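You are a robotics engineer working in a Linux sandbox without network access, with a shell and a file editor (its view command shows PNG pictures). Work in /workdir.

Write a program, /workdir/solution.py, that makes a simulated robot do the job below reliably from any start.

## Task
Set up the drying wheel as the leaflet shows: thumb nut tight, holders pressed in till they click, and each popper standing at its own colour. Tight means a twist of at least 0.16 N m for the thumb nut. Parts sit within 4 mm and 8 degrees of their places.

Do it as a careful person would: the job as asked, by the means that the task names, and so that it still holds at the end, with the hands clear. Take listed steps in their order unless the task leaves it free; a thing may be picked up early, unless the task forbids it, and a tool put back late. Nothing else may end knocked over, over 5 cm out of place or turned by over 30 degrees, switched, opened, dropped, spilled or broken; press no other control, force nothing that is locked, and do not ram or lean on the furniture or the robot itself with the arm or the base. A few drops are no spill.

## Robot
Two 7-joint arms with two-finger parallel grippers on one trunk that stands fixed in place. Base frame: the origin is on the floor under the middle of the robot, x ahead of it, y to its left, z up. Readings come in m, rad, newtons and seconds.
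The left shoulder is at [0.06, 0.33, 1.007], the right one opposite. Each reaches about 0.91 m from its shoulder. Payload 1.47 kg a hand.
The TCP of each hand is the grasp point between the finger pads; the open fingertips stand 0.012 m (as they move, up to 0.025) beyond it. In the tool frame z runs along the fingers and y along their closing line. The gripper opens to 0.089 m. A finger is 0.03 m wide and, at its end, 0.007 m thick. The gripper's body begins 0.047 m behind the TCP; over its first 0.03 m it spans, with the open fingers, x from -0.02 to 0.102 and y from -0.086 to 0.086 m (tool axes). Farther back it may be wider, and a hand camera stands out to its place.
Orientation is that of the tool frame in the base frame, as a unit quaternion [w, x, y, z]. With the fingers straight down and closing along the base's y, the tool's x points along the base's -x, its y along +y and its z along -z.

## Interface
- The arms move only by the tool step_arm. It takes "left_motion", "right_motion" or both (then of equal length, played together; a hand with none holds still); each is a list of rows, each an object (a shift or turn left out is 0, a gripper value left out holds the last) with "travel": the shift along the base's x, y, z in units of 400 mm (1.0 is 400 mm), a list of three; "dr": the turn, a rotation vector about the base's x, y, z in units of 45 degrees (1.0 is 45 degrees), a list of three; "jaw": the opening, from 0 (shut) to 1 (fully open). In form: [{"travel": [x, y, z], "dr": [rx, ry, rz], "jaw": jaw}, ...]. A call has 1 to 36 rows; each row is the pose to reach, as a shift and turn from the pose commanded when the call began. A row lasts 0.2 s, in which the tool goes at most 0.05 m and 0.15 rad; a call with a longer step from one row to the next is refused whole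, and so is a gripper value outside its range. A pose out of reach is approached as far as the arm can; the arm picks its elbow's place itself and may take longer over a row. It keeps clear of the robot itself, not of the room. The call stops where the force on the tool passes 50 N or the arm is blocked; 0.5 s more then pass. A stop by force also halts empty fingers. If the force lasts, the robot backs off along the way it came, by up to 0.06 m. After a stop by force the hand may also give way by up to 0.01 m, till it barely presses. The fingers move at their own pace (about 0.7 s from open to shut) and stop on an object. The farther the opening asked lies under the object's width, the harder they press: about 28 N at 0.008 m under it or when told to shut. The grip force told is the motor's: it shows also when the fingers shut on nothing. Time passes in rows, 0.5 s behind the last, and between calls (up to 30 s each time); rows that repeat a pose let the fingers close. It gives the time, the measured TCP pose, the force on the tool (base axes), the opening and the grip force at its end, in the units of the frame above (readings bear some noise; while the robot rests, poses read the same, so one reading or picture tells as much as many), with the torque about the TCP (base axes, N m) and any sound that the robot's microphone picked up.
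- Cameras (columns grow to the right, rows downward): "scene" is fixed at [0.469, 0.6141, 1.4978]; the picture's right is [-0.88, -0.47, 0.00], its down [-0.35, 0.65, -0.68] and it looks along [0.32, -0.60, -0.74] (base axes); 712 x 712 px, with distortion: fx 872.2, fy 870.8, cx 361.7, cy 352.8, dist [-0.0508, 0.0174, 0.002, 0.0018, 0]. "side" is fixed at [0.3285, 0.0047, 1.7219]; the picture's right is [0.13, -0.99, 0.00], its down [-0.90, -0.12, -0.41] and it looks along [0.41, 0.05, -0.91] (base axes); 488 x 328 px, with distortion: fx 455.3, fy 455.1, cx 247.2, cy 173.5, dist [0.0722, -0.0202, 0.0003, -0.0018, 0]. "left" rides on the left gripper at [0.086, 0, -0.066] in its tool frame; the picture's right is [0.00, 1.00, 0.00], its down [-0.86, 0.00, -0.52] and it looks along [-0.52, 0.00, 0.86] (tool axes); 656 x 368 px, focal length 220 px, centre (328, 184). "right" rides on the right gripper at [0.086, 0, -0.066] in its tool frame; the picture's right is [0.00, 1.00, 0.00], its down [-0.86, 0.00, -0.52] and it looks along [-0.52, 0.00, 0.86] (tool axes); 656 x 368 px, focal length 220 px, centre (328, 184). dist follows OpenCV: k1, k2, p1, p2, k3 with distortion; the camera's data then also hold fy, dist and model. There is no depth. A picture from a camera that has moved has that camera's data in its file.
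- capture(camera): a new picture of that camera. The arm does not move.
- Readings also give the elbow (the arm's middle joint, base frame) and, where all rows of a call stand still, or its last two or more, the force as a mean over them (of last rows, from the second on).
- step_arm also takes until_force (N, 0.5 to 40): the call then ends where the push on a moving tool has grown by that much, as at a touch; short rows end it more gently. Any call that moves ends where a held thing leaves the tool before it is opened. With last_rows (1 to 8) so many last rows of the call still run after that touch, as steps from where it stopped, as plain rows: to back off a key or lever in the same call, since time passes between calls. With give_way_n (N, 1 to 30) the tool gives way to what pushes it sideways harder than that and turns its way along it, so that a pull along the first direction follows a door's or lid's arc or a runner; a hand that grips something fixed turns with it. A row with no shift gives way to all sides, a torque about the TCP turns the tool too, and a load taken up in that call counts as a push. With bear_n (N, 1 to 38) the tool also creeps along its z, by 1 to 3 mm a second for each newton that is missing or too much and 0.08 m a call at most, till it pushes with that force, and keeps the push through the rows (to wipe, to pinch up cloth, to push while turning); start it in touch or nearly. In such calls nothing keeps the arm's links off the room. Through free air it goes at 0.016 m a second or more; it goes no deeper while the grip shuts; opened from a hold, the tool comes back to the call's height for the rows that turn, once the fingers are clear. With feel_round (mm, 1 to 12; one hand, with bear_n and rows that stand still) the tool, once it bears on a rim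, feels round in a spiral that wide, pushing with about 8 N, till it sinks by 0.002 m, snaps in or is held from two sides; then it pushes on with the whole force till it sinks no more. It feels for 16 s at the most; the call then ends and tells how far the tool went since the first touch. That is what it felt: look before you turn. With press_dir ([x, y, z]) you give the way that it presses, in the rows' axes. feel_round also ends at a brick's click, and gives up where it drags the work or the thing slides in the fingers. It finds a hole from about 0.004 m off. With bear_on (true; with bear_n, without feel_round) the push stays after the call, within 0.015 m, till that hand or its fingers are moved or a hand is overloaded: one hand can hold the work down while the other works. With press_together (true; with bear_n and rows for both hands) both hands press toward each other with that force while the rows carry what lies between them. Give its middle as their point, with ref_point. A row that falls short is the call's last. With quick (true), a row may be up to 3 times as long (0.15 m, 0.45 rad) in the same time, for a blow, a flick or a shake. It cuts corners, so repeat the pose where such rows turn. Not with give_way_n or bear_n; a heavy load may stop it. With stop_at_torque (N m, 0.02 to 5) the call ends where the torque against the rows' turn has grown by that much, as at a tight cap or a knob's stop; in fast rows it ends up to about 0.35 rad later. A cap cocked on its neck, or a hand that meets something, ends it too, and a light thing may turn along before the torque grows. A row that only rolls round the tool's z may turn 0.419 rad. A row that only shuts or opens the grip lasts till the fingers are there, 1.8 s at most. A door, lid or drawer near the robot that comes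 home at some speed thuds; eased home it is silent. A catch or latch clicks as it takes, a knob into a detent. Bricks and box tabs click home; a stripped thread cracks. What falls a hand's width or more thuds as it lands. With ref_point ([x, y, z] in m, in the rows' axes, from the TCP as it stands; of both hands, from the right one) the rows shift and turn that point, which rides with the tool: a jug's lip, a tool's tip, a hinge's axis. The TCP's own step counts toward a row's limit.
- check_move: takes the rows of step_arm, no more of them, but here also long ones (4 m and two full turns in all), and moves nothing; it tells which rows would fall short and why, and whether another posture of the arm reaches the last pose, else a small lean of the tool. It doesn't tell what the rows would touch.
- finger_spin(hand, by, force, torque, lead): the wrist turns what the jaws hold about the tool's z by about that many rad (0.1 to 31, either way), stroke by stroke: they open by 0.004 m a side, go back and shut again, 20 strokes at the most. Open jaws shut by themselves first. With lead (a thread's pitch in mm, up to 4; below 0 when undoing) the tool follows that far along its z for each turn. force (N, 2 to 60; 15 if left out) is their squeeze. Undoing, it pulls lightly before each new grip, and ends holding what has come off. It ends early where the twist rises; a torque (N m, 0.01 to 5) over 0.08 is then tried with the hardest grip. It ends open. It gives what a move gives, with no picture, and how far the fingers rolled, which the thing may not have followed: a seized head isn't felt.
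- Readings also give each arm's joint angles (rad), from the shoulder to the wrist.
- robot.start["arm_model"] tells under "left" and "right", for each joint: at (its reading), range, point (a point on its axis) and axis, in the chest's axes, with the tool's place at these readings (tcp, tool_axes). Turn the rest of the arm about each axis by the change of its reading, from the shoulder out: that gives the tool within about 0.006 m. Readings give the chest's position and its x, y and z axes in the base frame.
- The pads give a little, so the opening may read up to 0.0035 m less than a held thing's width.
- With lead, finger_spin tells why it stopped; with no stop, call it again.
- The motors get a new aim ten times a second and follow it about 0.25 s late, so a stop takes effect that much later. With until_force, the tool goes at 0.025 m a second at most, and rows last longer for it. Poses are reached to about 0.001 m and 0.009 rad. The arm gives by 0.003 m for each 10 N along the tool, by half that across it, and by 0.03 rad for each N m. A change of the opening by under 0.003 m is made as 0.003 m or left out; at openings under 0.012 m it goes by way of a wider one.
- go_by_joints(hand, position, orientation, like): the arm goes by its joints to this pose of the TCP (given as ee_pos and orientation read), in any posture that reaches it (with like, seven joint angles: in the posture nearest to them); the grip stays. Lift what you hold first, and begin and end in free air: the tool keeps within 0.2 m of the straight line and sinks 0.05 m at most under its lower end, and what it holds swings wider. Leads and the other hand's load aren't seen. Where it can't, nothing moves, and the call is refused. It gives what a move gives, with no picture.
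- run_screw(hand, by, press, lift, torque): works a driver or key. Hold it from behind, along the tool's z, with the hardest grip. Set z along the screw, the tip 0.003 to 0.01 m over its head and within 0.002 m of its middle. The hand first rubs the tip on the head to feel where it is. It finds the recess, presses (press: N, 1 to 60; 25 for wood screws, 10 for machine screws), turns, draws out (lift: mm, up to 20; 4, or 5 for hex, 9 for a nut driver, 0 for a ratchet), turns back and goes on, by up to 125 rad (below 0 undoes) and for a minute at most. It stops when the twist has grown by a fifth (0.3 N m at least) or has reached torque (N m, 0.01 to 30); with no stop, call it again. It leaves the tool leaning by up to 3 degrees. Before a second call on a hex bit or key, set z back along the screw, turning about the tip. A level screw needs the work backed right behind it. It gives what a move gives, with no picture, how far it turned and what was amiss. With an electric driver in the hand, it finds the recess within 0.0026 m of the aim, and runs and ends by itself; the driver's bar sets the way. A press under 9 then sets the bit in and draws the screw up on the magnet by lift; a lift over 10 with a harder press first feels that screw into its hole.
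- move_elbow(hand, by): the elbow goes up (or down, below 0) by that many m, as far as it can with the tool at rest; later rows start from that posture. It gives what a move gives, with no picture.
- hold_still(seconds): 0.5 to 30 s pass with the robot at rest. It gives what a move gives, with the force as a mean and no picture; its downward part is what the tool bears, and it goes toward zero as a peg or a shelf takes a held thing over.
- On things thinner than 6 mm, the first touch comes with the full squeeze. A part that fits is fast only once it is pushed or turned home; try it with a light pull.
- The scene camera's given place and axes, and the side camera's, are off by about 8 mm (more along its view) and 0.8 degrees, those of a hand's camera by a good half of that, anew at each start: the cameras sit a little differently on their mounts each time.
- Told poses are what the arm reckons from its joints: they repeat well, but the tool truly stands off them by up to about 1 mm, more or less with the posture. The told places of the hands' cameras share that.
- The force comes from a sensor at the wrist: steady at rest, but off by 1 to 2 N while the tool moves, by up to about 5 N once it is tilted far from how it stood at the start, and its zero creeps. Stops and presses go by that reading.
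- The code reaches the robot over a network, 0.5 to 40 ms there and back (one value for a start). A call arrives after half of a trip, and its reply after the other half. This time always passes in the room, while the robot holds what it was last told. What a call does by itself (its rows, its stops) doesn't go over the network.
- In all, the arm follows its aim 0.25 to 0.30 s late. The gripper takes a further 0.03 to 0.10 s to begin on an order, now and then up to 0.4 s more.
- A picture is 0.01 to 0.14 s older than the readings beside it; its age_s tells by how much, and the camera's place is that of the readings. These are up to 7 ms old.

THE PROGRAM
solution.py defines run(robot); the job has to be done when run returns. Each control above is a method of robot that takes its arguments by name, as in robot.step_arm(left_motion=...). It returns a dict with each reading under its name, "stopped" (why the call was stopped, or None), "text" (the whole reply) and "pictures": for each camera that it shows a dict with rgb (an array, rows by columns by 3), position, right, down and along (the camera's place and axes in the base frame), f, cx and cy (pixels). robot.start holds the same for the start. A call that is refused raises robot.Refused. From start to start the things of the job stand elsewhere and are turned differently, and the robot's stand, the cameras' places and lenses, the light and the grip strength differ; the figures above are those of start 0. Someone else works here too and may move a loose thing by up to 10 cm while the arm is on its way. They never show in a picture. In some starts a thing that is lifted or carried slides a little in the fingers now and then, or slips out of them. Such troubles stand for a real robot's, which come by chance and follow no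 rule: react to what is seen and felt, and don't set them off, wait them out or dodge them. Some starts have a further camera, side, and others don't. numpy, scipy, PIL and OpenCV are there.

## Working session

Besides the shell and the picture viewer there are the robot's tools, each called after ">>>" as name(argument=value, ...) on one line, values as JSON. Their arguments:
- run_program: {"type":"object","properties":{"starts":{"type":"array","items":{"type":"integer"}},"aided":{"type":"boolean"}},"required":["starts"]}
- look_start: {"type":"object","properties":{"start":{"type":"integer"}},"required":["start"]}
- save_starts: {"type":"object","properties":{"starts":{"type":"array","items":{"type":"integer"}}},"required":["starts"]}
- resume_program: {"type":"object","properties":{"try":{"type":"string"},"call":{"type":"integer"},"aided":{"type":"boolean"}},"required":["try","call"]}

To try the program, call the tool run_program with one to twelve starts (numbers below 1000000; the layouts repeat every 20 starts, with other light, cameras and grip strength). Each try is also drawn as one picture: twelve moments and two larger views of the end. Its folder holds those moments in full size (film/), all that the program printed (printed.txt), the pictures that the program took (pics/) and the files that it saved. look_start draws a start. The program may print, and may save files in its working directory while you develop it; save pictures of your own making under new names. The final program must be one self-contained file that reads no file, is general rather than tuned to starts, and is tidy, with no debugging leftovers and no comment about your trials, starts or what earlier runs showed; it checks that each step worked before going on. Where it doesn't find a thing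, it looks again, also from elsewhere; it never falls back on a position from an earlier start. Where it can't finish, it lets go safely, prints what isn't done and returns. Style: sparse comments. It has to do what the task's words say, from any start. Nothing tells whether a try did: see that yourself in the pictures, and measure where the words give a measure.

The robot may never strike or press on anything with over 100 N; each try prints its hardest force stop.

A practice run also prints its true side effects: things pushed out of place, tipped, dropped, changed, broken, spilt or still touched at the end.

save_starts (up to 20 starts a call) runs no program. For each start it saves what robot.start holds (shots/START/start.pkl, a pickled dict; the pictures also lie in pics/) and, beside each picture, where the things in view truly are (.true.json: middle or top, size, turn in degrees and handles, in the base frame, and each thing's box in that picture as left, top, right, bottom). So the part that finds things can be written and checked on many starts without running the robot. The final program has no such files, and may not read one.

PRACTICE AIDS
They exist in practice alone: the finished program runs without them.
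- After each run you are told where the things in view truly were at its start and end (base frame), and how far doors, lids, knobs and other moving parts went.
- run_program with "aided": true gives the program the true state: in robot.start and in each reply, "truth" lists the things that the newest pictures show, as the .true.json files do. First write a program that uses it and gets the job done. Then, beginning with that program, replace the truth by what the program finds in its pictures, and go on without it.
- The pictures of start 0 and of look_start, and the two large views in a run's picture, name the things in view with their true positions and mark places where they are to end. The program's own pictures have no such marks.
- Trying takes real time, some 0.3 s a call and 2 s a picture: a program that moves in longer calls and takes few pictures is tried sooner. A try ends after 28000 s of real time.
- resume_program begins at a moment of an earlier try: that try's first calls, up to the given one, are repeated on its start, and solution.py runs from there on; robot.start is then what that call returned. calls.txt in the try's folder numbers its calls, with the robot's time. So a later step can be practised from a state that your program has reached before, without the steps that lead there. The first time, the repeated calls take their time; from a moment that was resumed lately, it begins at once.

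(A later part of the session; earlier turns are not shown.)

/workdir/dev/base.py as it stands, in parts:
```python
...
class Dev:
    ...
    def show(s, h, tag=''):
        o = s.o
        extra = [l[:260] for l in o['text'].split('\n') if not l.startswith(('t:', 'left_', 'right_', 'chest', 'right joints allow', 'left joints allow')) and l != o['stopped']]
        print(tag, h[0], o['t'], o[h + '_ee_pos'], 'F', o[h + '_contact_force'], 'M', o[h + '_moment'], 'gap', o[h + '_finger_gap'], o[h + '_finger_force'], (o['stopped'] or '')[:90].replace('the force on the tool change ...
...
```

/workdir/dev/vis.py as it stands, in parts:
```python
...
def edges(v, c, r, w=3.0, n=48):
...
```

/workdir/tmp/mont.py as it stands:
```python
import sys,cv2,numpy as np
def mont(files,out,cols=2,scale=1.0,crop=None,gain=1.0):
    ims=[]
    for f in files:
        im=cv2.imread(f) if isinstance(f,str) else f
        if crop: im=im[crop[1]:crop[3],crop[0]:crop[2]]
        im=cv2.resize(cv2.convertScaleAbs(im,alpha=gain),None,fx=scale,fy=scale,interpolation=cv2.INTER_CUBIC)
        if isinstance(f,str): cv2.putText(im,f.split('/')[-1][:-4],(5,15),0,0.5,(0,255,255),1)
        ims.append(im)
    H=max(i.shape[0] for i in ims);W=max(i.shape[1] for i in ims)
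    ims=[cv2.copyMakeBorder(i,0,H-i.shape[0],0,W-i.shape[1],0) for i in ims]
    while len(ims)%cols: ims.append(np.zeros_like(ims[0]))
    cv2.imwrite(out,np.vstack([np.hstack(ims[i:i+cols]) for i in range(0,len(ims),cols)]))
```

View /workdir/tmp/a.png

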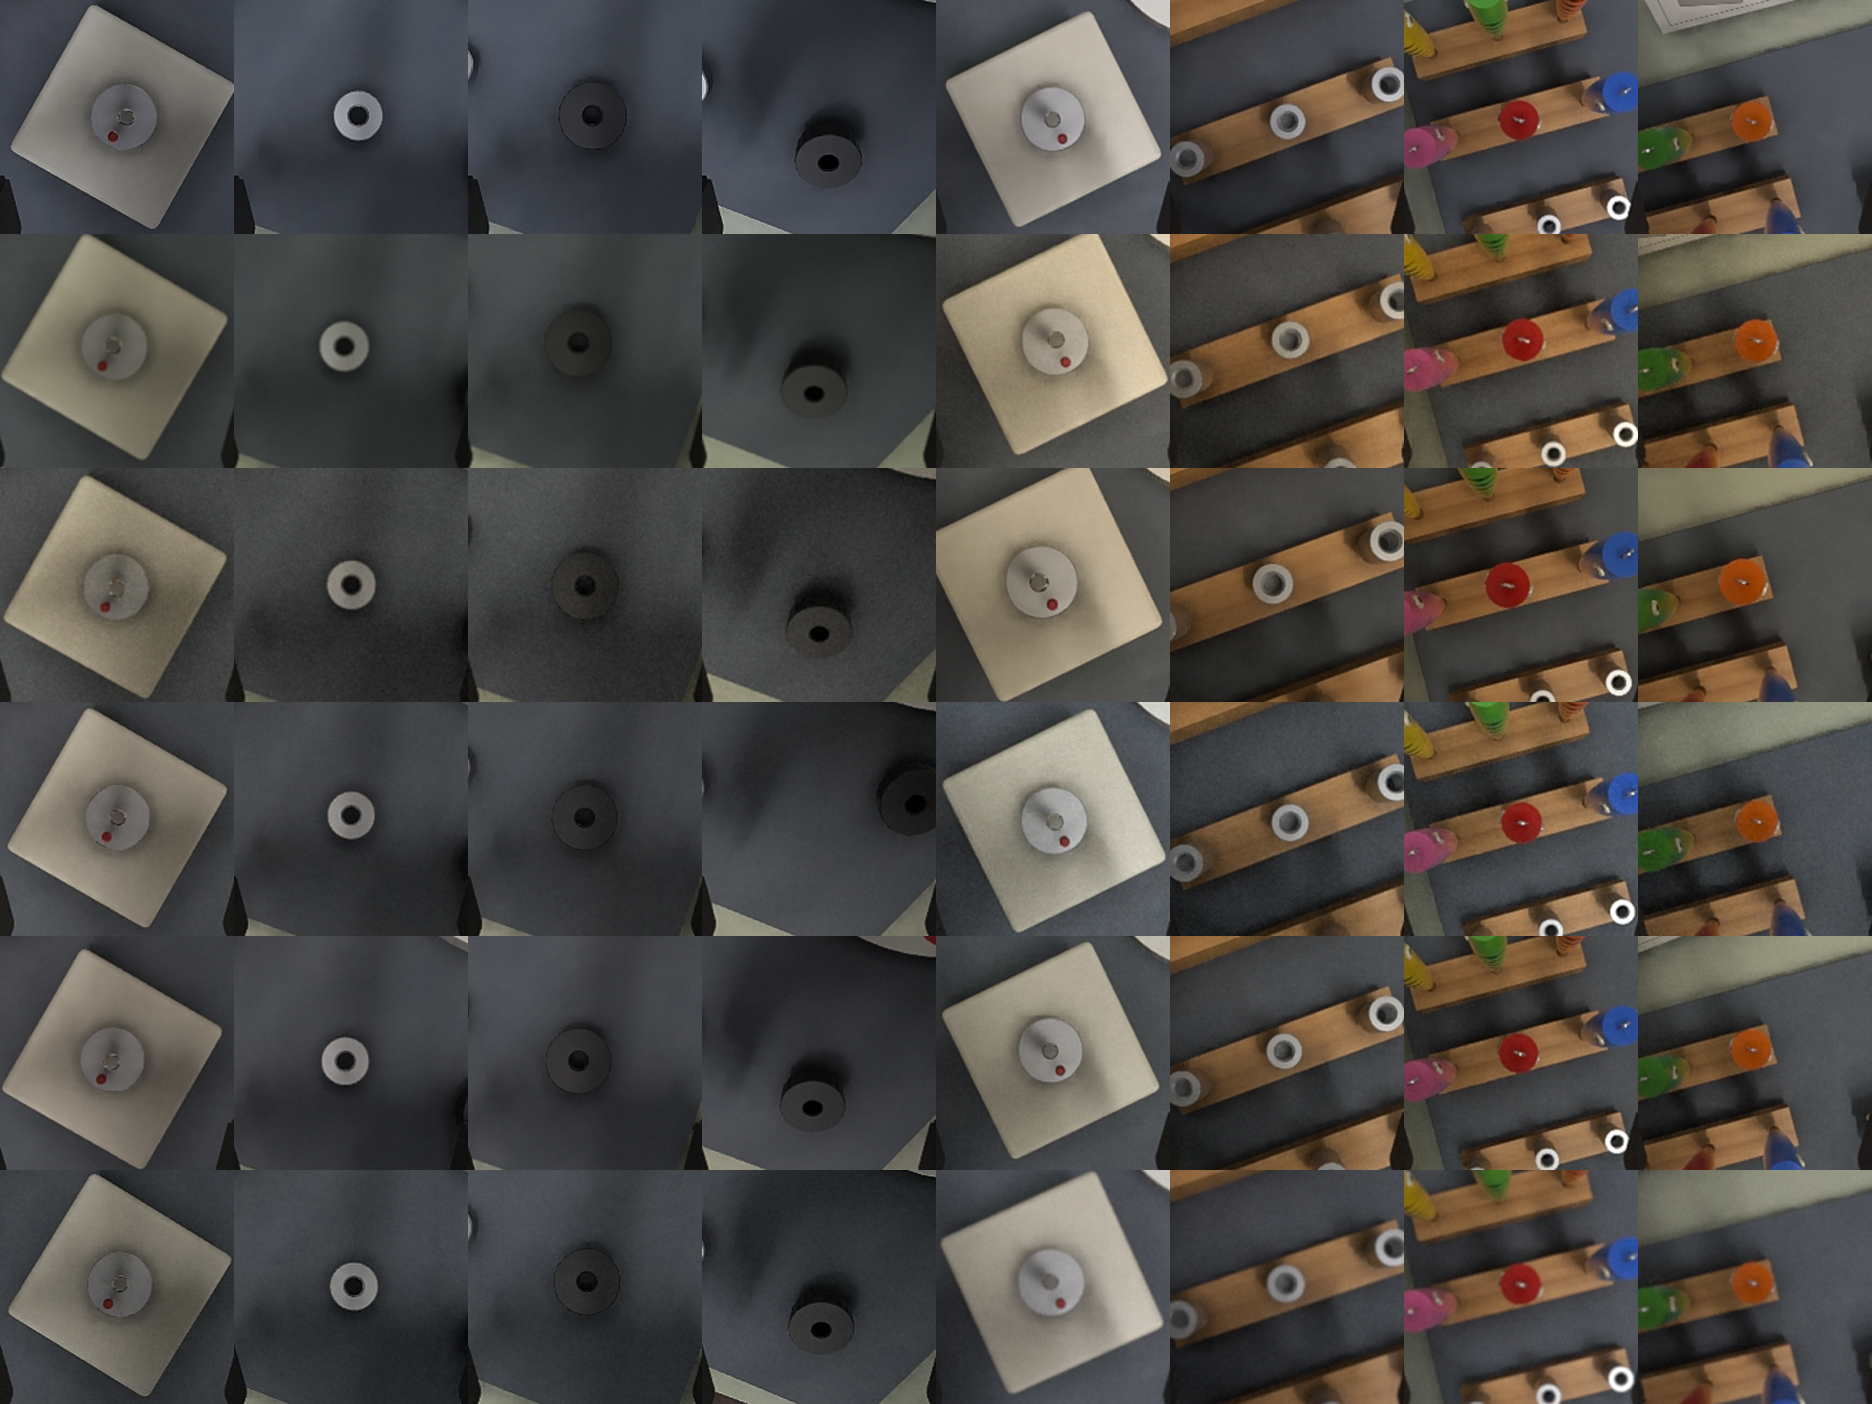

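View /workdir/tmp/b.png

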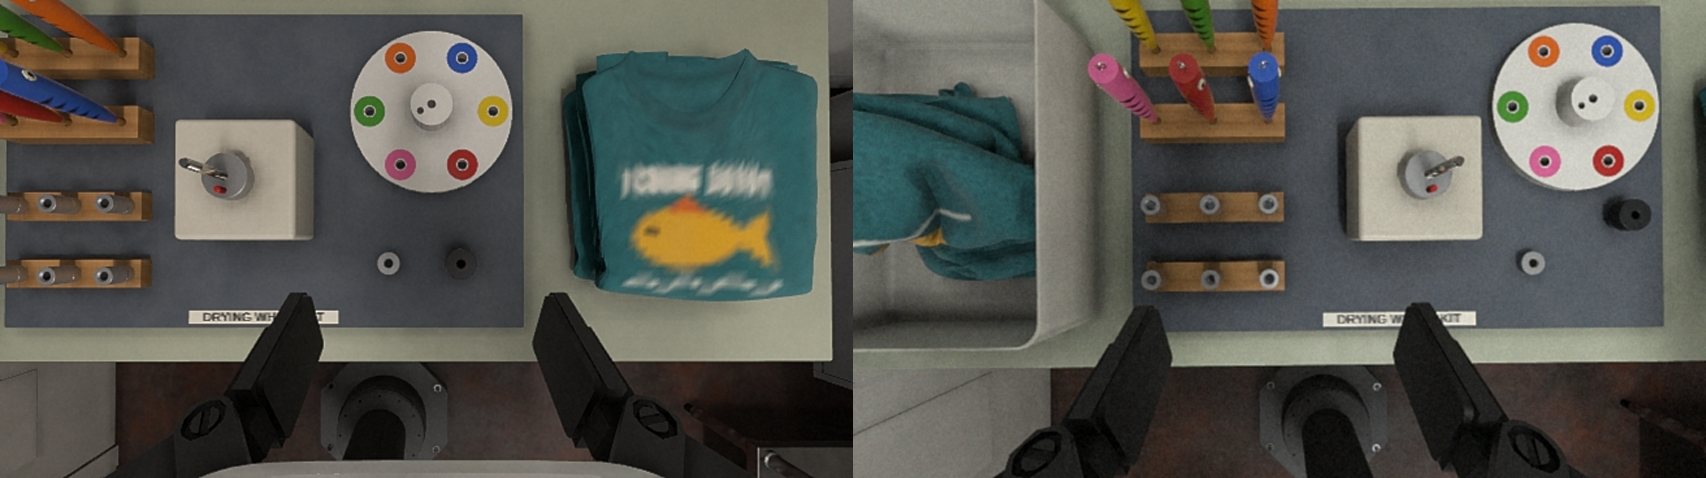

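```bash
cd /workdir; cat > dev/p1_vision.py <<'E'
"""Set up the drying wheel: wheel, clamp collar, thumb nut, six holders, six poppers."""
from dataclasses import dataclass, field

import cv2
import numpy as np
from scipy.ndimage import gaussian_filter1d
from scipy.optimize import least_squares, linear_sum_assignment
from scipy.spatial.transform import Rotation as Rot

UP = np.array([0.0, 0.0, 1.0])

# Sizes of the kit (m).
SEAT_CIRCLE, RING_RADIUS, WHEEL_RADIUS, DISC_HEIGHT = 0.065, 0.0162, 0.085, 0.008
HUB_RADIUS, HUB_HEIGHT, PIN_OFFSET = 0.021, 0.016, 0.013
FLANGE_RADIUS, FLANGE_HEIGHT, PIN_HEIGHT, SHAFT_HEIGHT = 0.020, 0.062, 0.007, 0.041


def level(angle):
    return np.array([np.cos(angle), np.sin(angle), 0.0])


def wrap(angle):
    return (angle + np.pi) % (2 * np.pi) - np.pi


def apart(a, b):
    return float(np.hypot(a[0] - b[0], a[1] - b[1]))


def circle(centre, radius, count):
    angles = np.arange(count) * 2 * np.pi / count
    return np.asarray(centre) + radius * np.stack([np.cos(angles), np.sin(angles), 0 * angles], -1)


@dataclass
class Pose:
    at: np.ndarray
    turn: Rot = field(default_factory=Rot.identity)

    def __call__(self, points):
        return self.turn.apply(points) + self.at

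    def __mul__(self, other):
        return Pose(self(other.at), self.turn * other.turn)

    def inverse(self):
        return Pose(-self.turn.inv().apply(self.at), self.turn.inv())

    @property
    def axis(self):
        return self.turn.apply(UP)

    @property
    def tilt(self):
        return float(np.arccos(np.clip(self.axis[2], -1, 1)))

    @property
    def yaw(self):
        x = self.turn.apply([1, 0, 0])
        return float(np.arctan2(x[1], x[0]))


def upright(at, yaw=0.0):
    return Pose(np.array(at, float), Rot.from_euler('z', yaw))


@dataclass
class Shape:
    """A round part. Its origin is the middle of its top face; rims are (centre, radius),
    solids are convex lathe profiles of (z, radius)."""
    name: str
    rims: list
    solids: list = field(default_factory=list)
    radius: float = 0.0
    height: float = 0.0
    bore: float = 0.0


def round_part(name, radius, bore, *solids):
    rims = [((0, 0, 0), r) for r in (radius, bore) if r]
    return Shape(name, rims, list(solids), radius, -solids[-1][-1][0], bore)


SEATS = np.array([SEAT_CIRCLE * level(np.radians(30 + 60 * k)) for k in range(6)])
WHEEL = Shape('wheel', [(seat, RING_RADIUS) for seat in SEATS], radius=HUB_RADIUS, height=DISC_HEIGHT)
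FLANGE = Shape('motor', [((0, 0, 0), FLANGE_RADIUS)])
COLLAR = round_part('clamp collar', 0.012, 0.0045, [(0, 0.012), (-0.008, 0.012)])
NUT = round_part('thumb nut', 0.016, 0.0045, [(0, 0.016), (-0.016, 0.016)])
HOLDER = round_part('holder', 0.009, 0.005, [(0, 0.009), (-0.022, 0.009)], [(-0.022, 0.0045), (-0.030, 0.0045)])
POPPER = round_part('popper', 0.011, 0, [(0, 0.011), (-0.02, 0.011), (-0.05, 0.009), (-0.082, 0.005)],
                    [(-0.082, 0.004), (-0.102, 0.004)])


class View:
    """A hand camera's picture. mount is the camera's true pose in its told frame."""

    def __init__(self, picture, mount, tool, hand_hulls):
        self.rgb = picture['rgb'].astype(np.float32)
        axes = np.array([picture['right'], picture['down'], picture['along']], float).T
        self.told = Pose(np.array(picture['position'], float), Rot.from_matrix(axes))
        self.focal = picture['f']
        self.middle = np.array([picture['cx'], picture['cy']]) - 0.5
        self.tool, self.hand_hulls = tool, hand_hulls
        self.remount(mount)

    def remount(self, mount):
        camera = self.told * mount
        self.eye, self.axes = camera.at, camera.turn.as_matrix()
        self.free = np.zeros(self.rgb.shape[:2], np.uint8)
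        self.free[2:-2, 2:-2] = 1
        for hull in self.hand_hulls:
            corners = np.clip(self.project(self.tool(hull)), -5000, 5000)
            cv2.fillConvexPoly(self.free, cv2.convexHull(corners.round().astype(np.int32)), 0)

    def project(self, points):
        local = (np.asarray(points) - self.eye) @ self.axes
        return self.focal * local[..., :2] / np.maximum(local[..., 2:], 1e-3) + self.middle

    def sample(self, pixels):
        grid = np.clip(pixels, -9, 9999).astype(np.float32).reshape(-1, pixels.shape[-2], 2)
        colours = cv2.remap(self.rgb, grid, None, cv2.INTER_CUBIC, borderMode=cv2.BORDER_REPLICATE)
        return np.maximum(colours, 0).reshape(pixels.shape[:-1] + (3,))

    def shows(self, pixels):
        index = np.clip(pixels.round(), 0, np.array(self.free.shape[::-1]) - 1).astype(int)
        return self.free[index[..., 1], index[..., 0]] > 0

    def colour(self, points):
        """Median colour of the points that are in sight, or None."""
        pixels = self.project(points)
        seen = self.shows(pixels)
        return np.median(self.sample(pixels)[seen], axis=0) + 1 if seen.mean() > 0.3 else None


class Plan:
    """A view redrawn as a map of one horizontal plane."""

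    def __init__(self, view, centre, half, cell):
        steps = np.arange(-half, half + cell / 2, cell)
        self.points = np.stack(np.broadcast_arrays(centre[0] + steps[None], centre[1] + steps[:, None], centre[2]), -1)
        pixels = view.project(self.points)
        self.cell, self.seen = cell, view.shows(pixels)
        shade = cv2.GaussianBlur(np.log(view.sample(pixels) + 12), (0, 0), 0.9)
        gx, gy = (cv2.Sobel(shade, cv2.CV_32F, *d, scale=1 / 8) for d in ((1, 0), (0, 1)))
        power = (gx * gx + gy * gy).sum(2)
        floor = 4 * np.median(power[self.seen]) + 2e-5 if self.seen.any() else 1.0
        weight = (self.seen / (power + floor)).astype(np.float32)
        self.grain = [(gx * gx - gy * gy).sum(2) * weight, (2 * gx * gy).sum(2) * weight]

    def roundness(self, radius):
        """For each cell, how much of a circle of this radius round it is edge (at most 1)."""
        reach = int(radius / self.cell) + 3
        y, x = np.mgrid[-reach:reach + 1, -reach:reach + 1]
        band = np.exp(-0.5 * ((np.hypot(x, y) - radius / self.cell) / 0.6) ** 2)
        angle = 2 * np.arctan2(y, x)
        return sum(cv2.filter2D(grain, -1, (band * wave(angle) / band.sum()).astype(np.float32))
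                   for grain, wave in zip(self.grain, (np.cos, np.sin)))

    def peaks(self, score, least, most=30):
        tops = np.argwhere((score >= cv2.dilate(score, np.ones((7, 7), np.uint8))) & (score > least))
        tops = sorted(map(tuple, tops), key=lambda top: -score[top])[:most]
        return [self.points[top] for top in tops]


def outline(view, shape, pose):
    """Points (in the part's frame) and picture normals of the edges that the part should show."""
    points, normals = [], []

    def add(ring, keep=True):
        pixels = view.project(pose(ring))
        along = np.roll(pixels, -1, 0) - np.roll(pixels, 1, 0)
        normal = np.stack([along[:, 1], -along[:, 0]], -1) / (np.linalg.norm(along, axis=1)[:, None] + 1e-9)
        keep = keep & view.shows(pixels)
        points.append(ring[keep])
        normals.append(normal[keep])

    for centre, radius in shape.rims:
        add(circle(centre, radius, 40 if radius > 0.006 else 24))
    hidden = [view.project(pose(circle(*shape.rims[0], 40)))]
    for profile in shape.solids:
        knots = np.vstack([circle((0, 0, z), r, 48) for z, r in profile])
        pixels = view.project(pose(knots)).astype(np.float32)
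        order = cv2.convexHull(pixels, returnPoints=False)[:, 0]
        order = np.append(order, order[0])
        path = np.append(0, np.cumsum(np.linalg.norm(np.diff(pixels[order], axis=0), axis=1)))
        marks = np.linspace(0, path[-1], int(np.clip(path[-1] / 2.5, 8, 120)), endpoint=False)
        ring = np.stack([np.interp(marks, path, knots[order, k]) for k in range(3)], -1)
        keep = np.ones(len(ring), bool)
        for cover in hidden:
            cover = cv2.convexHull(cover.astype(np.float32))
            keep &= [cv2.pointPolygonTest(cover, tuple(p), True) < -1 for p in view.project(pose(ring))]
        add(ring, keep)
        hidden.append(pixels)
    return np.vstack(points), np.vstack(normals)


def nearest_edges(view, pixels, normals, width):
    """Offsets along the normals to the clearest edge within width pixels; nan where there is none."""
    steps = np.arange(-width - 1, width + 1.01, 0.25)
    strips = np.sqrt(view.sample(pixels[:, None] + steps[None, :, None] * normals[:, None]) + 4)
    slope = np.linalg.norm(gaussian_filter1d(strips, 2.5, axis=1, order=1), axis=2) * 4
    crest = np.zeros_like(slope)
    inner = slope[:, 1:-1]
    crest[:, 1:-1] = inner * (inner > slope[:, :-2]) * (inner >= slope[:, 2:])
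    best = np.clip((crest * np.exp(-0.5 * (steps / width) ** 2)).argmax(1), 1, len(steps) - 2)
    before, top, after = (slope[np.arange(len(best)), best + k] for k in (-1, 0, 1))
    offset = steps[best] + 0.125 * (before - after) / np.minimum(before - 2 * top + after, -1e-6)
    return np.where((crest[np.arange(len(best)), best] > 0.12) & (np.abs(offset) <= width + 0.5), offset, np.nan)


def track(views, shape, start, freedom, widths=(4, 2.5, 1.5, 1.5)):
    """Fit a part's edges. Each row of freedom is one standard deviation of (shift, turn) from start.
    Gives the pose and the share of edge points that were met."""
    def posed(x):
        change = x @ freedom
        return Pose(start.at + change[:3], Rot.from_rotvec(change[3:]) * start.turn)

    x, met = np.zeros(len(freedom)), 0.0
    for width in widths:
        pose, matches, expected = posed(x), [], 0
        for view in views:
            points, normals = outline(view, shape, pose)
            if len(points):
                pixels = view.project(pose(points))
                offset = nearest_edges(view, pixels, normals, width)
                found = np.isfinite(offset)
                matches.append((view, points[found], normals[found], (pixels + offset[:, None] * normals)[found]))
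                expected += len(points)
        if sum(len(match[1]) for match in matches) < 12:
            return pose, 0.0

        def misses(x):
            pose = posed(x)
            return np.concatenate([((view.project(pose(p)) - edge) * n).sum(1) for view, p, n, edge in matches])

        for _ in range(3):
            miss = misses(x)
            slope = np.stack([(misses(x + step) - miss) * 100 for step in np.eye(len(x)) / 100], -1)
            weighted = slope.T / (1 + (miss / (0.3 * width)) ** 2)
            x = x - np.linalg.solve(weighted @ slope + np.eye(len(x)), weighted @ miss + x)
        met = float((np.abs(misses(x)) < 0.7).sum() / expected)
    return posed(x), met


def loose(across=0.0, height=0.0, tilt=0.0, yaw=0.0):
    spread = np.diag([across, across, height, tilt, tilt, yaw])
    return spread[spread.any(1)]


def find_wheel(view, centre, half, heights):
    """The best level hexagon of seat rings in the view (its yaw up to a sixth of a turn), or None."""
    best = (0.4, None)
    for z in heights:
        plan = Plan(view, (centre[0], centre[1], z), half + WHEEL_RADIUS, 0.002)
        rings = cv2.dilate(plan.roundness(RING_RADIUS), np.ones((3, 3), np.uint8))
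        for yaw in np.radians(np.arange(0, 60, 3)):
            cells = (upright((0, 0, 0), yaw)(SEATS) / plan.cell).round().astype(int)
            score = sum(np.roll(rings, (-y, -x), (0, 1)) for x, y, _ in cells) / 6
            top = np.unravel_index(score.argmax(), score.shape)
            if score[top] > best[0]:
                best = (score[top], upright(plan.points[top], yaw))
    if best[1] is None:
        return None
    pose, _ = track([view], WHEEL, best[1], loose(0.01, 0.01, 0.02, 0.1), (6, 4))
    pose, met = track([view], WHEEL, pose, loose(0.01, 0.01, 0.05, 0.1), (2.5, 1.5))
    return pose if met > 0.55 else None


def pin_hole_facing(view, wheel):
    """The wheel's pose with its x axis through the hub's pin hole, or None."""
    turns = [wheel * upright((0, 0, 0), k * np.pi / 3) for k in range(6)]
    shades = [view.colour(pose(circle((PIN_OFFSET, 0, HUB_HEIGHT), 0.0015, 8))) for pose in turns]
    shades = np.array([np.inf if shade is None else shade.mean() for shade in shades])
    darkest, second = np.sort(shades)[:2]
    return turns[shades.argmin()] if np.isfinite(second) and darkest < 0.8 * second else None


def camera_mount(sightings):
    """The camera's mount error and the wheel's pose from (view, wheel as seen) pairs; also the misfit in pixels."""
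    first = sightings[0][1]
    marks = []
    for view, seen in sightings:
        sixths = round(wrap(first.yaw - seen.yaw) / (np.pi / 3))
        marks.append(view.project((seen * upright((0, 0, 0), sixths * np.pi / 3))(SEATS)))

    def unpack(x):
        return Pose(x[:3], Rot.from_rotvec(x[3:6])), Pose(first.at + x[6:9], Rot.from_rotvec(x[9:]) * upright(UP, first.yaw).turn)

    def misses(x):
        mount, wheel = unpack(x)
        rows = [x[:3] / 0.01, x[3:6] / 0.01, x[9:11] / 0.005]
        for (view, _), mark in zip(sightings, marks):
            local = (view.told * mount).inverse()(wheel(SEATS))
            rows.append((view.focal * local[:, :2] / local[:, 2:] + view.middle - mark).ravel() / 0.5)
        return np.concatenate(rows)

    fit = least_squares(misses, np.zeros(12), x_scale=1e-3)
    return *unpack(fit.x), float(np.sqrt(np.mean(fit.fun[8:] ** 2)) * 0.5)


# The hand, in the tool frame.
CAMERA_AT = np.array([0.086, 0.0, -0.066])
CAMERA_AXIS = np.array([-0.5172, 0.0, 0.8559])


def fingertip(gap):
    """How far the fingertips stand beyond the TCP at this opening."""
    return np.sqrt(0.055 ** 2 - (gap / 2 - 0.0088) ** 2) - 0.030


def finger_hulls(gap):
    """Corner points of the convex pieces of both fingers."""
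    tip, pad = fingertip(gap), gap / 2
    blade = [(0.0155, pad, pad + 0.0075, tip + 0.0005), (0.0165, pad, pad + 0.013, tip - 0.038)]
    knuckle = [(0.019, pad, pad + 0.022, tip - 0.036), (0.019, pad, pad + 0.042, tip - 0.058),
               (0.019, 0.012, 0.05, -0.085)]
    return [np.array([(sx * x, side * y, z) for x, near, far, z in piece for sx in (-1, 1) for y in (near, far)])
            for piece in (blade, knuckle) for side in (-1, 1)]
E
cat > tmp/data.py <<'E'
import sys; sys.path[:0]=['/workdir/dev','/workdir/tmp']
import pickle, time
from p1_vision import *
from mont import mont
np.set_printoptions(precision=2,suppress=True,linewidth=170)
NOM=Pose(np.zeros(3))
def mk(l,mount=NOM):
    h=l['cam']; r=l['read']; q=r[h+'_orientation']
    tool=Pose(np.array(r[h+'_ee_pos']),Rot.from_quat([*q[1:],q[0]]))
    return View(l['pic'],mount,tool,finger_hulls(r[h+'_finger_gap']))
def tru(l,n): return [np.array(t['centre']) for t in l['truth'] if t['name']==n]
def drawn(v,shape,pose,scale=4,pad=15,mask=False,gain=1.3):
    p,n=outline(v,shape,pose); uv=v.project(pose(p))
    lo=np.maximum(uv.min(0)-pad,0).astype(int); hi=(uv.max(0)+pad).astype(int)
    im=np.clip(v.rgb*gain,0,255).astype(np.uint8)[...,::-1].copy()
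    if mask: im[v.free==0,0]=120
    im=cv2.resize(im[lo[1]:hi[1],lo[0]:hi[0]],None,fx=scale,fy=scale,interpolation=cv2.INTER_CUBIC)
    for u in uv: cv2.circle(im,tuple(np.round((u-lo+.5)*scale-.5).astype(int).tolist()),1 if scale>2 else 0,(0,255,0),-1)
    return im
def calib(Ls,c):
    S=[]
    for l in Ls:
        v=mk(l); w=find_wheel(v,c,0.03,c[2]+np.arange(-0.016,0.017,0.008))
        if w: S.append((v,w))
    return (*camera_mount(S),len(S))
E
cat > tmp/t1.py <<'E'
from data import *
MO={}
for s in (1,3,5,6,8,10):
    L=pickle.load(open(f'runs/007_start{s}/log.pkl','rb'))
    t=time.time(); w=find_wheel(mk(L[0]),(0.65,-0.15),0.3,np.arange(0.62,0.86,0.015)); t=time.time()-t
    T=tru(L[0],'drying wheel')[0]-[0,0,0.004]
    m,W,mis,n=calib([l for l in L if l['tag']=='wheel'],w.at)
    m2,W2,_,_=calib([L[i] for i in (2,3,4,5)],w.at)
    MO[s]=m
    print(s,'survey',(w.at-T)*1e3,round(t,1),'| cal',n,m.at*1e3,m.turn.as_rotvec()*1e3,'wheel',(W.at-T)*1e3,round(mis,2),'sub',(m2.at-m.at)*1e3,round(np.degrees(pin_hole_facing(mk(L[4],m),W).yaw),1))
    V=[mk(L[i],m) for i in (7,8,9)]; T=tru(L[7],'turner motor')[0]*[1,1,0]+[0,0,0.811]
    p,q=track(V,FLANGE,upright(T),loose(.003,.003)); p1,q1=track(V[:1],FLANGE,upright(p.at),loose(.003))
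    print('   flange',(p.at-T)*1e3,round(q,2),(p1.at-T)*1e3,round(q1,2),end='')
    for sh,ii in ((COLLAR,(10,11)),(NUT,(12,13))):
        V=[mk(L[i],m) for i in ii]; T=tru(L[ii[0]],sh.name)[0]+[0,0,sh.height/2]
        p,q=track(V,sh,upright(T),loose(.003,.003)); print('  ',sh.name,(p.at-T)*1e3,round(q,2),end='')
    print()
L=pickle.load(open('runs/005_start0/log.pkl','rb'))
m,W,mis,n=calib(L[:5],np.array([0.676,0.025,0.819])); print(m.at*1e3,W.at*1e3,mis,n)
MO['L0']=m; pickle.dump(MO,open('tmp/mounts.pkl','wb'))
L6=pickle.load(open('runs/006_start0/log.pkl','rb')); L2=pickle.load(open('runs/002_start0/log.pkl','rb'))
ims=[]
for l,c in ((L6[11],(0.741,0.16,0.855)),(L6[13],(0.741,0.16,0.855)),(L6[15],(0.733,0.058,0.947)),(L6[19],(0.811,0.215,0.855))):
    ims.append(drawn(mk(l,m),POPPER,upright(c),4,25,True))
v=View(L2[12]['pictures']['left'],m,NOM,[]); ims.append(drawn(v,POPPER,upright((0.741,0.215,0.855)),4,25))
ims.append(drawn(mk(L6[2],m),HOLDER,upright((0.678,0.09,0.851)),4,45,True))
mont(ims,'tmp/a.png',6)
E
python3 tmp/t1.py
```

```text
1 survey [-1.24 -2.36 -0.47] 0.6 | cal 6 [-4.86 -0.25 -0.36] [ 1.4   2.12 12.92] wheel [-0.    0.66  1.05] 0.27 sub [-1.4   0.35  0.17] 119.6
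   flange [-0.2   0.64 -1.97] 0.78 [-0.19  0.71 -1.97] 0.95   clamp collar [ 0.3   0.53 -0.07] 0.83   thumb nut [0.5  1.26 0.84] 0.54
3 survey [ 2.46  2.88 -2.45] 0.6 | cal 6 [ 1.93  1.78 -1.47] [-2.05 -0.96 -0.32] wheel [-0.15  1.11  0.89] 0.29 sub [0.96 0.79 0.39] 120.1
   flange [-0.24  0.68 -2.39] 0.72 [ 0.13  0.76 -2.39] 0.93   clamp collar [-0.36  1.16 -0.05] 0.89   thumb nut [0.34 1.61 0.34] 0.65
5 survey [ 0.96  2.43 -1.66] 0.6 | cal 6 [-1.54 -1.64 -1.29] [-4.55 10.22  2.63] wheel [0.58 0.44 0.15] 0.08 sub [-0.03  0.2   0.09] 120.1
   flange [ 0.67  0.22 -2.19] 0.71 [ 0.8   0.23 -2.19] 0.93   clamp collar [ 0.37  0.27 -0.54] 0.9   thumb nut [1.18 0.5  0.84] 0.66
6 survey [ 0.7  -0.36 -5.46] 0.6 | cal 6 [-1.28  1.35 -5.36] [2.49 4.08 0.02] wheel [0.08 0.01 0.85] 0.11 sub [ 0.35 -0.26 -0.18] 119.9
   flange [ 0.26 -0.15 -1.74] 0.62 [ 0.51  0.21 -1.74] 0.88   clamp collar [-0.15  0.01 -1.01] 0.93   thumb nut [ 0.72 -0.23  0.05] 0.4
8 survey [-4.62  5.11 -4.64] 0.7 | cal 6 [ 1.8  -3.98 -4.34] [0.44 5.43 6.4 ] wheel [-0.44  0.43  0.59] 0.11 sub [ 0.11  0.03 -0.06] 120.2
   flange [-0.3   0.03 -2.1 ] 0.68 [-0.06  0.12 -2.1 ] 0.82   clamp collar [-0.28  0.24 -0.35] 0.83   thumb nut [-0.2   0.13 -0.14] 0.58
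10 survey [ 1.52 -1.67 -2.75] 0.6 | cal 6 [ 0.08  2.12 -3.18] [ 2.18 -5.46  4.38] wheel [-0.01 -0.38  0.66] 0.17 sub [ 0.51 -0.39 -0.33] 118.3
   flange [ 0.12 -0.53 -1.98] 0.65 [ 0.41 -0.1  -1.98] 0.8   clamp collar [-0.84 -1.21 -0.52] 0.9   thumb nut [-0.08 -0.95 -0.1 ] 0.62
[-1.05  0.68 -1.85] [675.46  24.86 819.06] 0.1369759859131345 5
```

View /workdir/tmp/a.png

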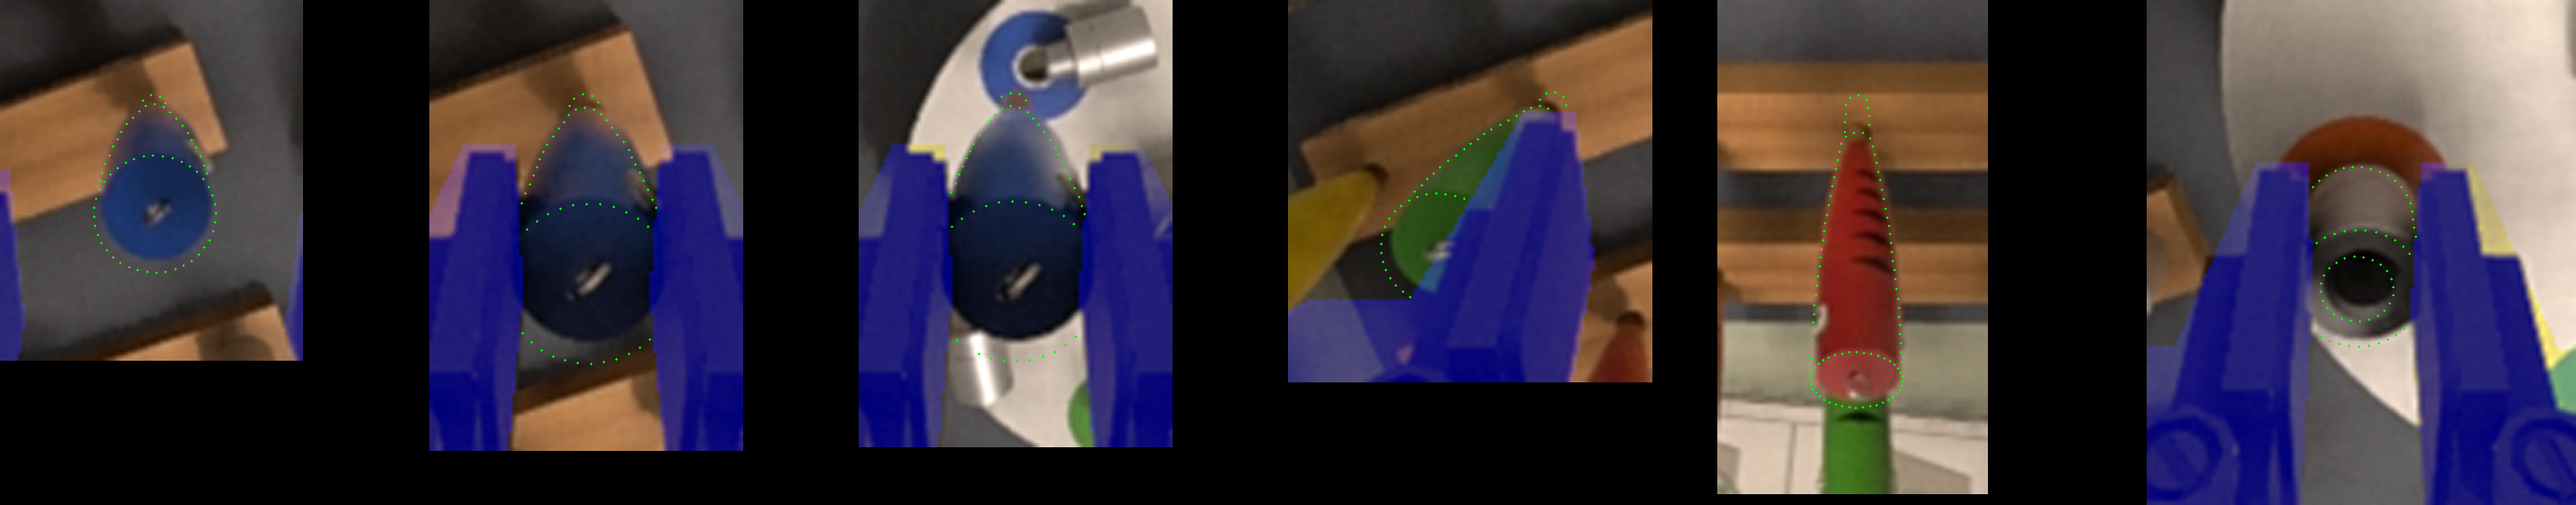

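```bash
cd /workdir; cat > tmp/t2.py <<'E'
from data import *
MO=pickle.load(open('tmp/mounts.pkl','rb'))
def fitdims(groups,make,d0,free=loose(.003,.003)):
    d=np.array(d0,float); 
    for it in range(5):
        sh=make(d); M=[]
        for gi,(V,c) in enumerate(groups):
            p,q=track(V,sh,upright(c),free); groups[gi]=(V,p.at)
        # numeric: compare outlines through nearest edge residual on scaled shapes
        def cost(d):
            sh=make(d); tot=[]
            for V,c in groups:
                p,q=track(V,sh,upright(c),free,(1.5,))
                for v in V:
                    pts,n=outline(v,sh,p); o=nearest_edges(v,v.project(p(pts)),n,2.0); tot.append(np.nan_to_num(np.minimum(np.abs(o),1),nan=1))
            return np.concatenate(tot).mean()
        for k in range(len(d)):
            st=0.0004/(1+it); c=[cost(d+np.eye(len(d))[k]*st*j) for j in (-2,-1,0,1,2)]; d[k]+=st*(np.argmin(c)-2)
    return d*1e3,min(c),np.array([c for V,c in groups])*1e3
G={k:[] for k in 'fcn'}
for s in (5,6,8):
    L=pickle.load(open(f'runs/007_start{s}/log.pkl','rb')); m=MO[s]
    G['f'].append(([mk(L[i],m) for i in (7,8,9)],(0.676,0.025,0.809)))
    G['c'].append(([mk(L[i],m) for i in (10,11)],(0.596,-0.11,0.757)))
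    if s!=6: G['n'].append(([mk(L[i],m) for i in (12,13)],(0.596,-0.185,0.765)))
print('flange',*fitdims(G['f'],lambda d:Shape('',[((0,0,0),d[0])]),[0.02]))
print('collar',*fitdims(G['c'],lambda d:round_part('',d[0],d[1],[(0,d[0]),(-0.008,d[0])]),[0.012,0.0045]))
print('nut',*fitdims(G['n'],lambda d:round_part('',d[0],d[1],[(0,d[0]),(-0.016,d[0])]),[0.016,0.0045]))
m=MO['L0']; L6=pickle.load(open('runs/006_start0/log.pkl','rb')); L2=pickle.load(open('runs/002_start0/log.pkl','rb')); L5=pickle.load(open('runs/005_start0/log.pkl','rb'))
def v2(i):
    pic=L2[i]['pictures']['left']; v=View(pic,m,NOM,[]); R=Rot.from_quat([0,1,0,0]); 
    return View(pic,m,Pose(np.array(pic['position'])-R.apply(CAMERA_AT),R),finger_hulls(0.0887))
print('holder',*fitdims([([v2(10),v2(11),mk(L5[5],m)],(0.586,0.215,0.783)),([v2(11),v2(12),v2(13),mk(L5[5],m)],(0.656,0.16,0.783))],lambda d:round_part('',d[0],d[1],[(0,d[0]),(-0.022,d[0])]),[0.009,0.005]))
Vp=[v2(12),v2(13),mk(L6[11],m),mk(L6[27],m)]
print('ptop',*fitdims([(Vp,(0.741,0.215,0.853)),(Vp[:3],(0.741,0.16,0.853))],lambda d:Shape('',[((0,0,0),d[0])]),[0.010]))
# side-on rectification of poppers
ims=[]
for v,c in ((v2(11),(0.741,0.215)),(v2(12),(0.741,0.215)),(v2(13),(0.741,0.215)),(mk(L6[20],m),(0.811,0.16)),(mk(L6[22],m),(0.811,0.16))):
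    d=np.array([*c,0])-v.eye; d[2]=0; d/=np.linalg.norm(d); sd=np.cross(UP,d)
    z=np.arange(0.865,0.745,-0.0002)+(0.14 if len(ims)==4 else 0); y=np.arange(-0.02,0.02,0.0002)
    P=np.array([*c,0])+z[:,None,None]*UP+y[None,:,None]*sd
    im=np.clip(v.sample(v.project(P))*1.4,0,255).astype(np.uint8)[...,::-1].copy()
    for k in range(0,600,50): cv2.line(im,(0,k),(10,k),(255,255,255)); cv2.putText(im,str(865-k//5),(12,k+5),0,0.35,(255,255,255))
    for k in (50,75,125,150): im[::6,k]=(0,255,0)
    ims.append(im)
mont(ims,'tmp/a.png',5,1.3)
E
python3 tmp/t2.py
```

```text
flange [19.6] 0.3981208831764131 [[676.91  25.36 809.98]
 [676.49  25.12 810.18]
 [675.96  25.26 809.97]]
collar [11.8  4.5] 0.2779722587107612 [[ 596.43 -109.69  756.7 ]
 [ 595.9  -109.97  756.2 ]
 [ 595.76 -109.66  756.92]]
nut [15.49  4.77] 0.4249354698749071 [[ 596.97 -184.73  765.46]
 [ 596.   -184.67  765.38]]
holder [8.98 5.4 ] 0.4918382112725979 [[586.01 214.93 782.78]
 [656.54 159.82 782.83]]
ptop [10.28] 0.43535736688437016 [[741.71 214.78 852.96]
 [741.8  159.67 853.01]]
```

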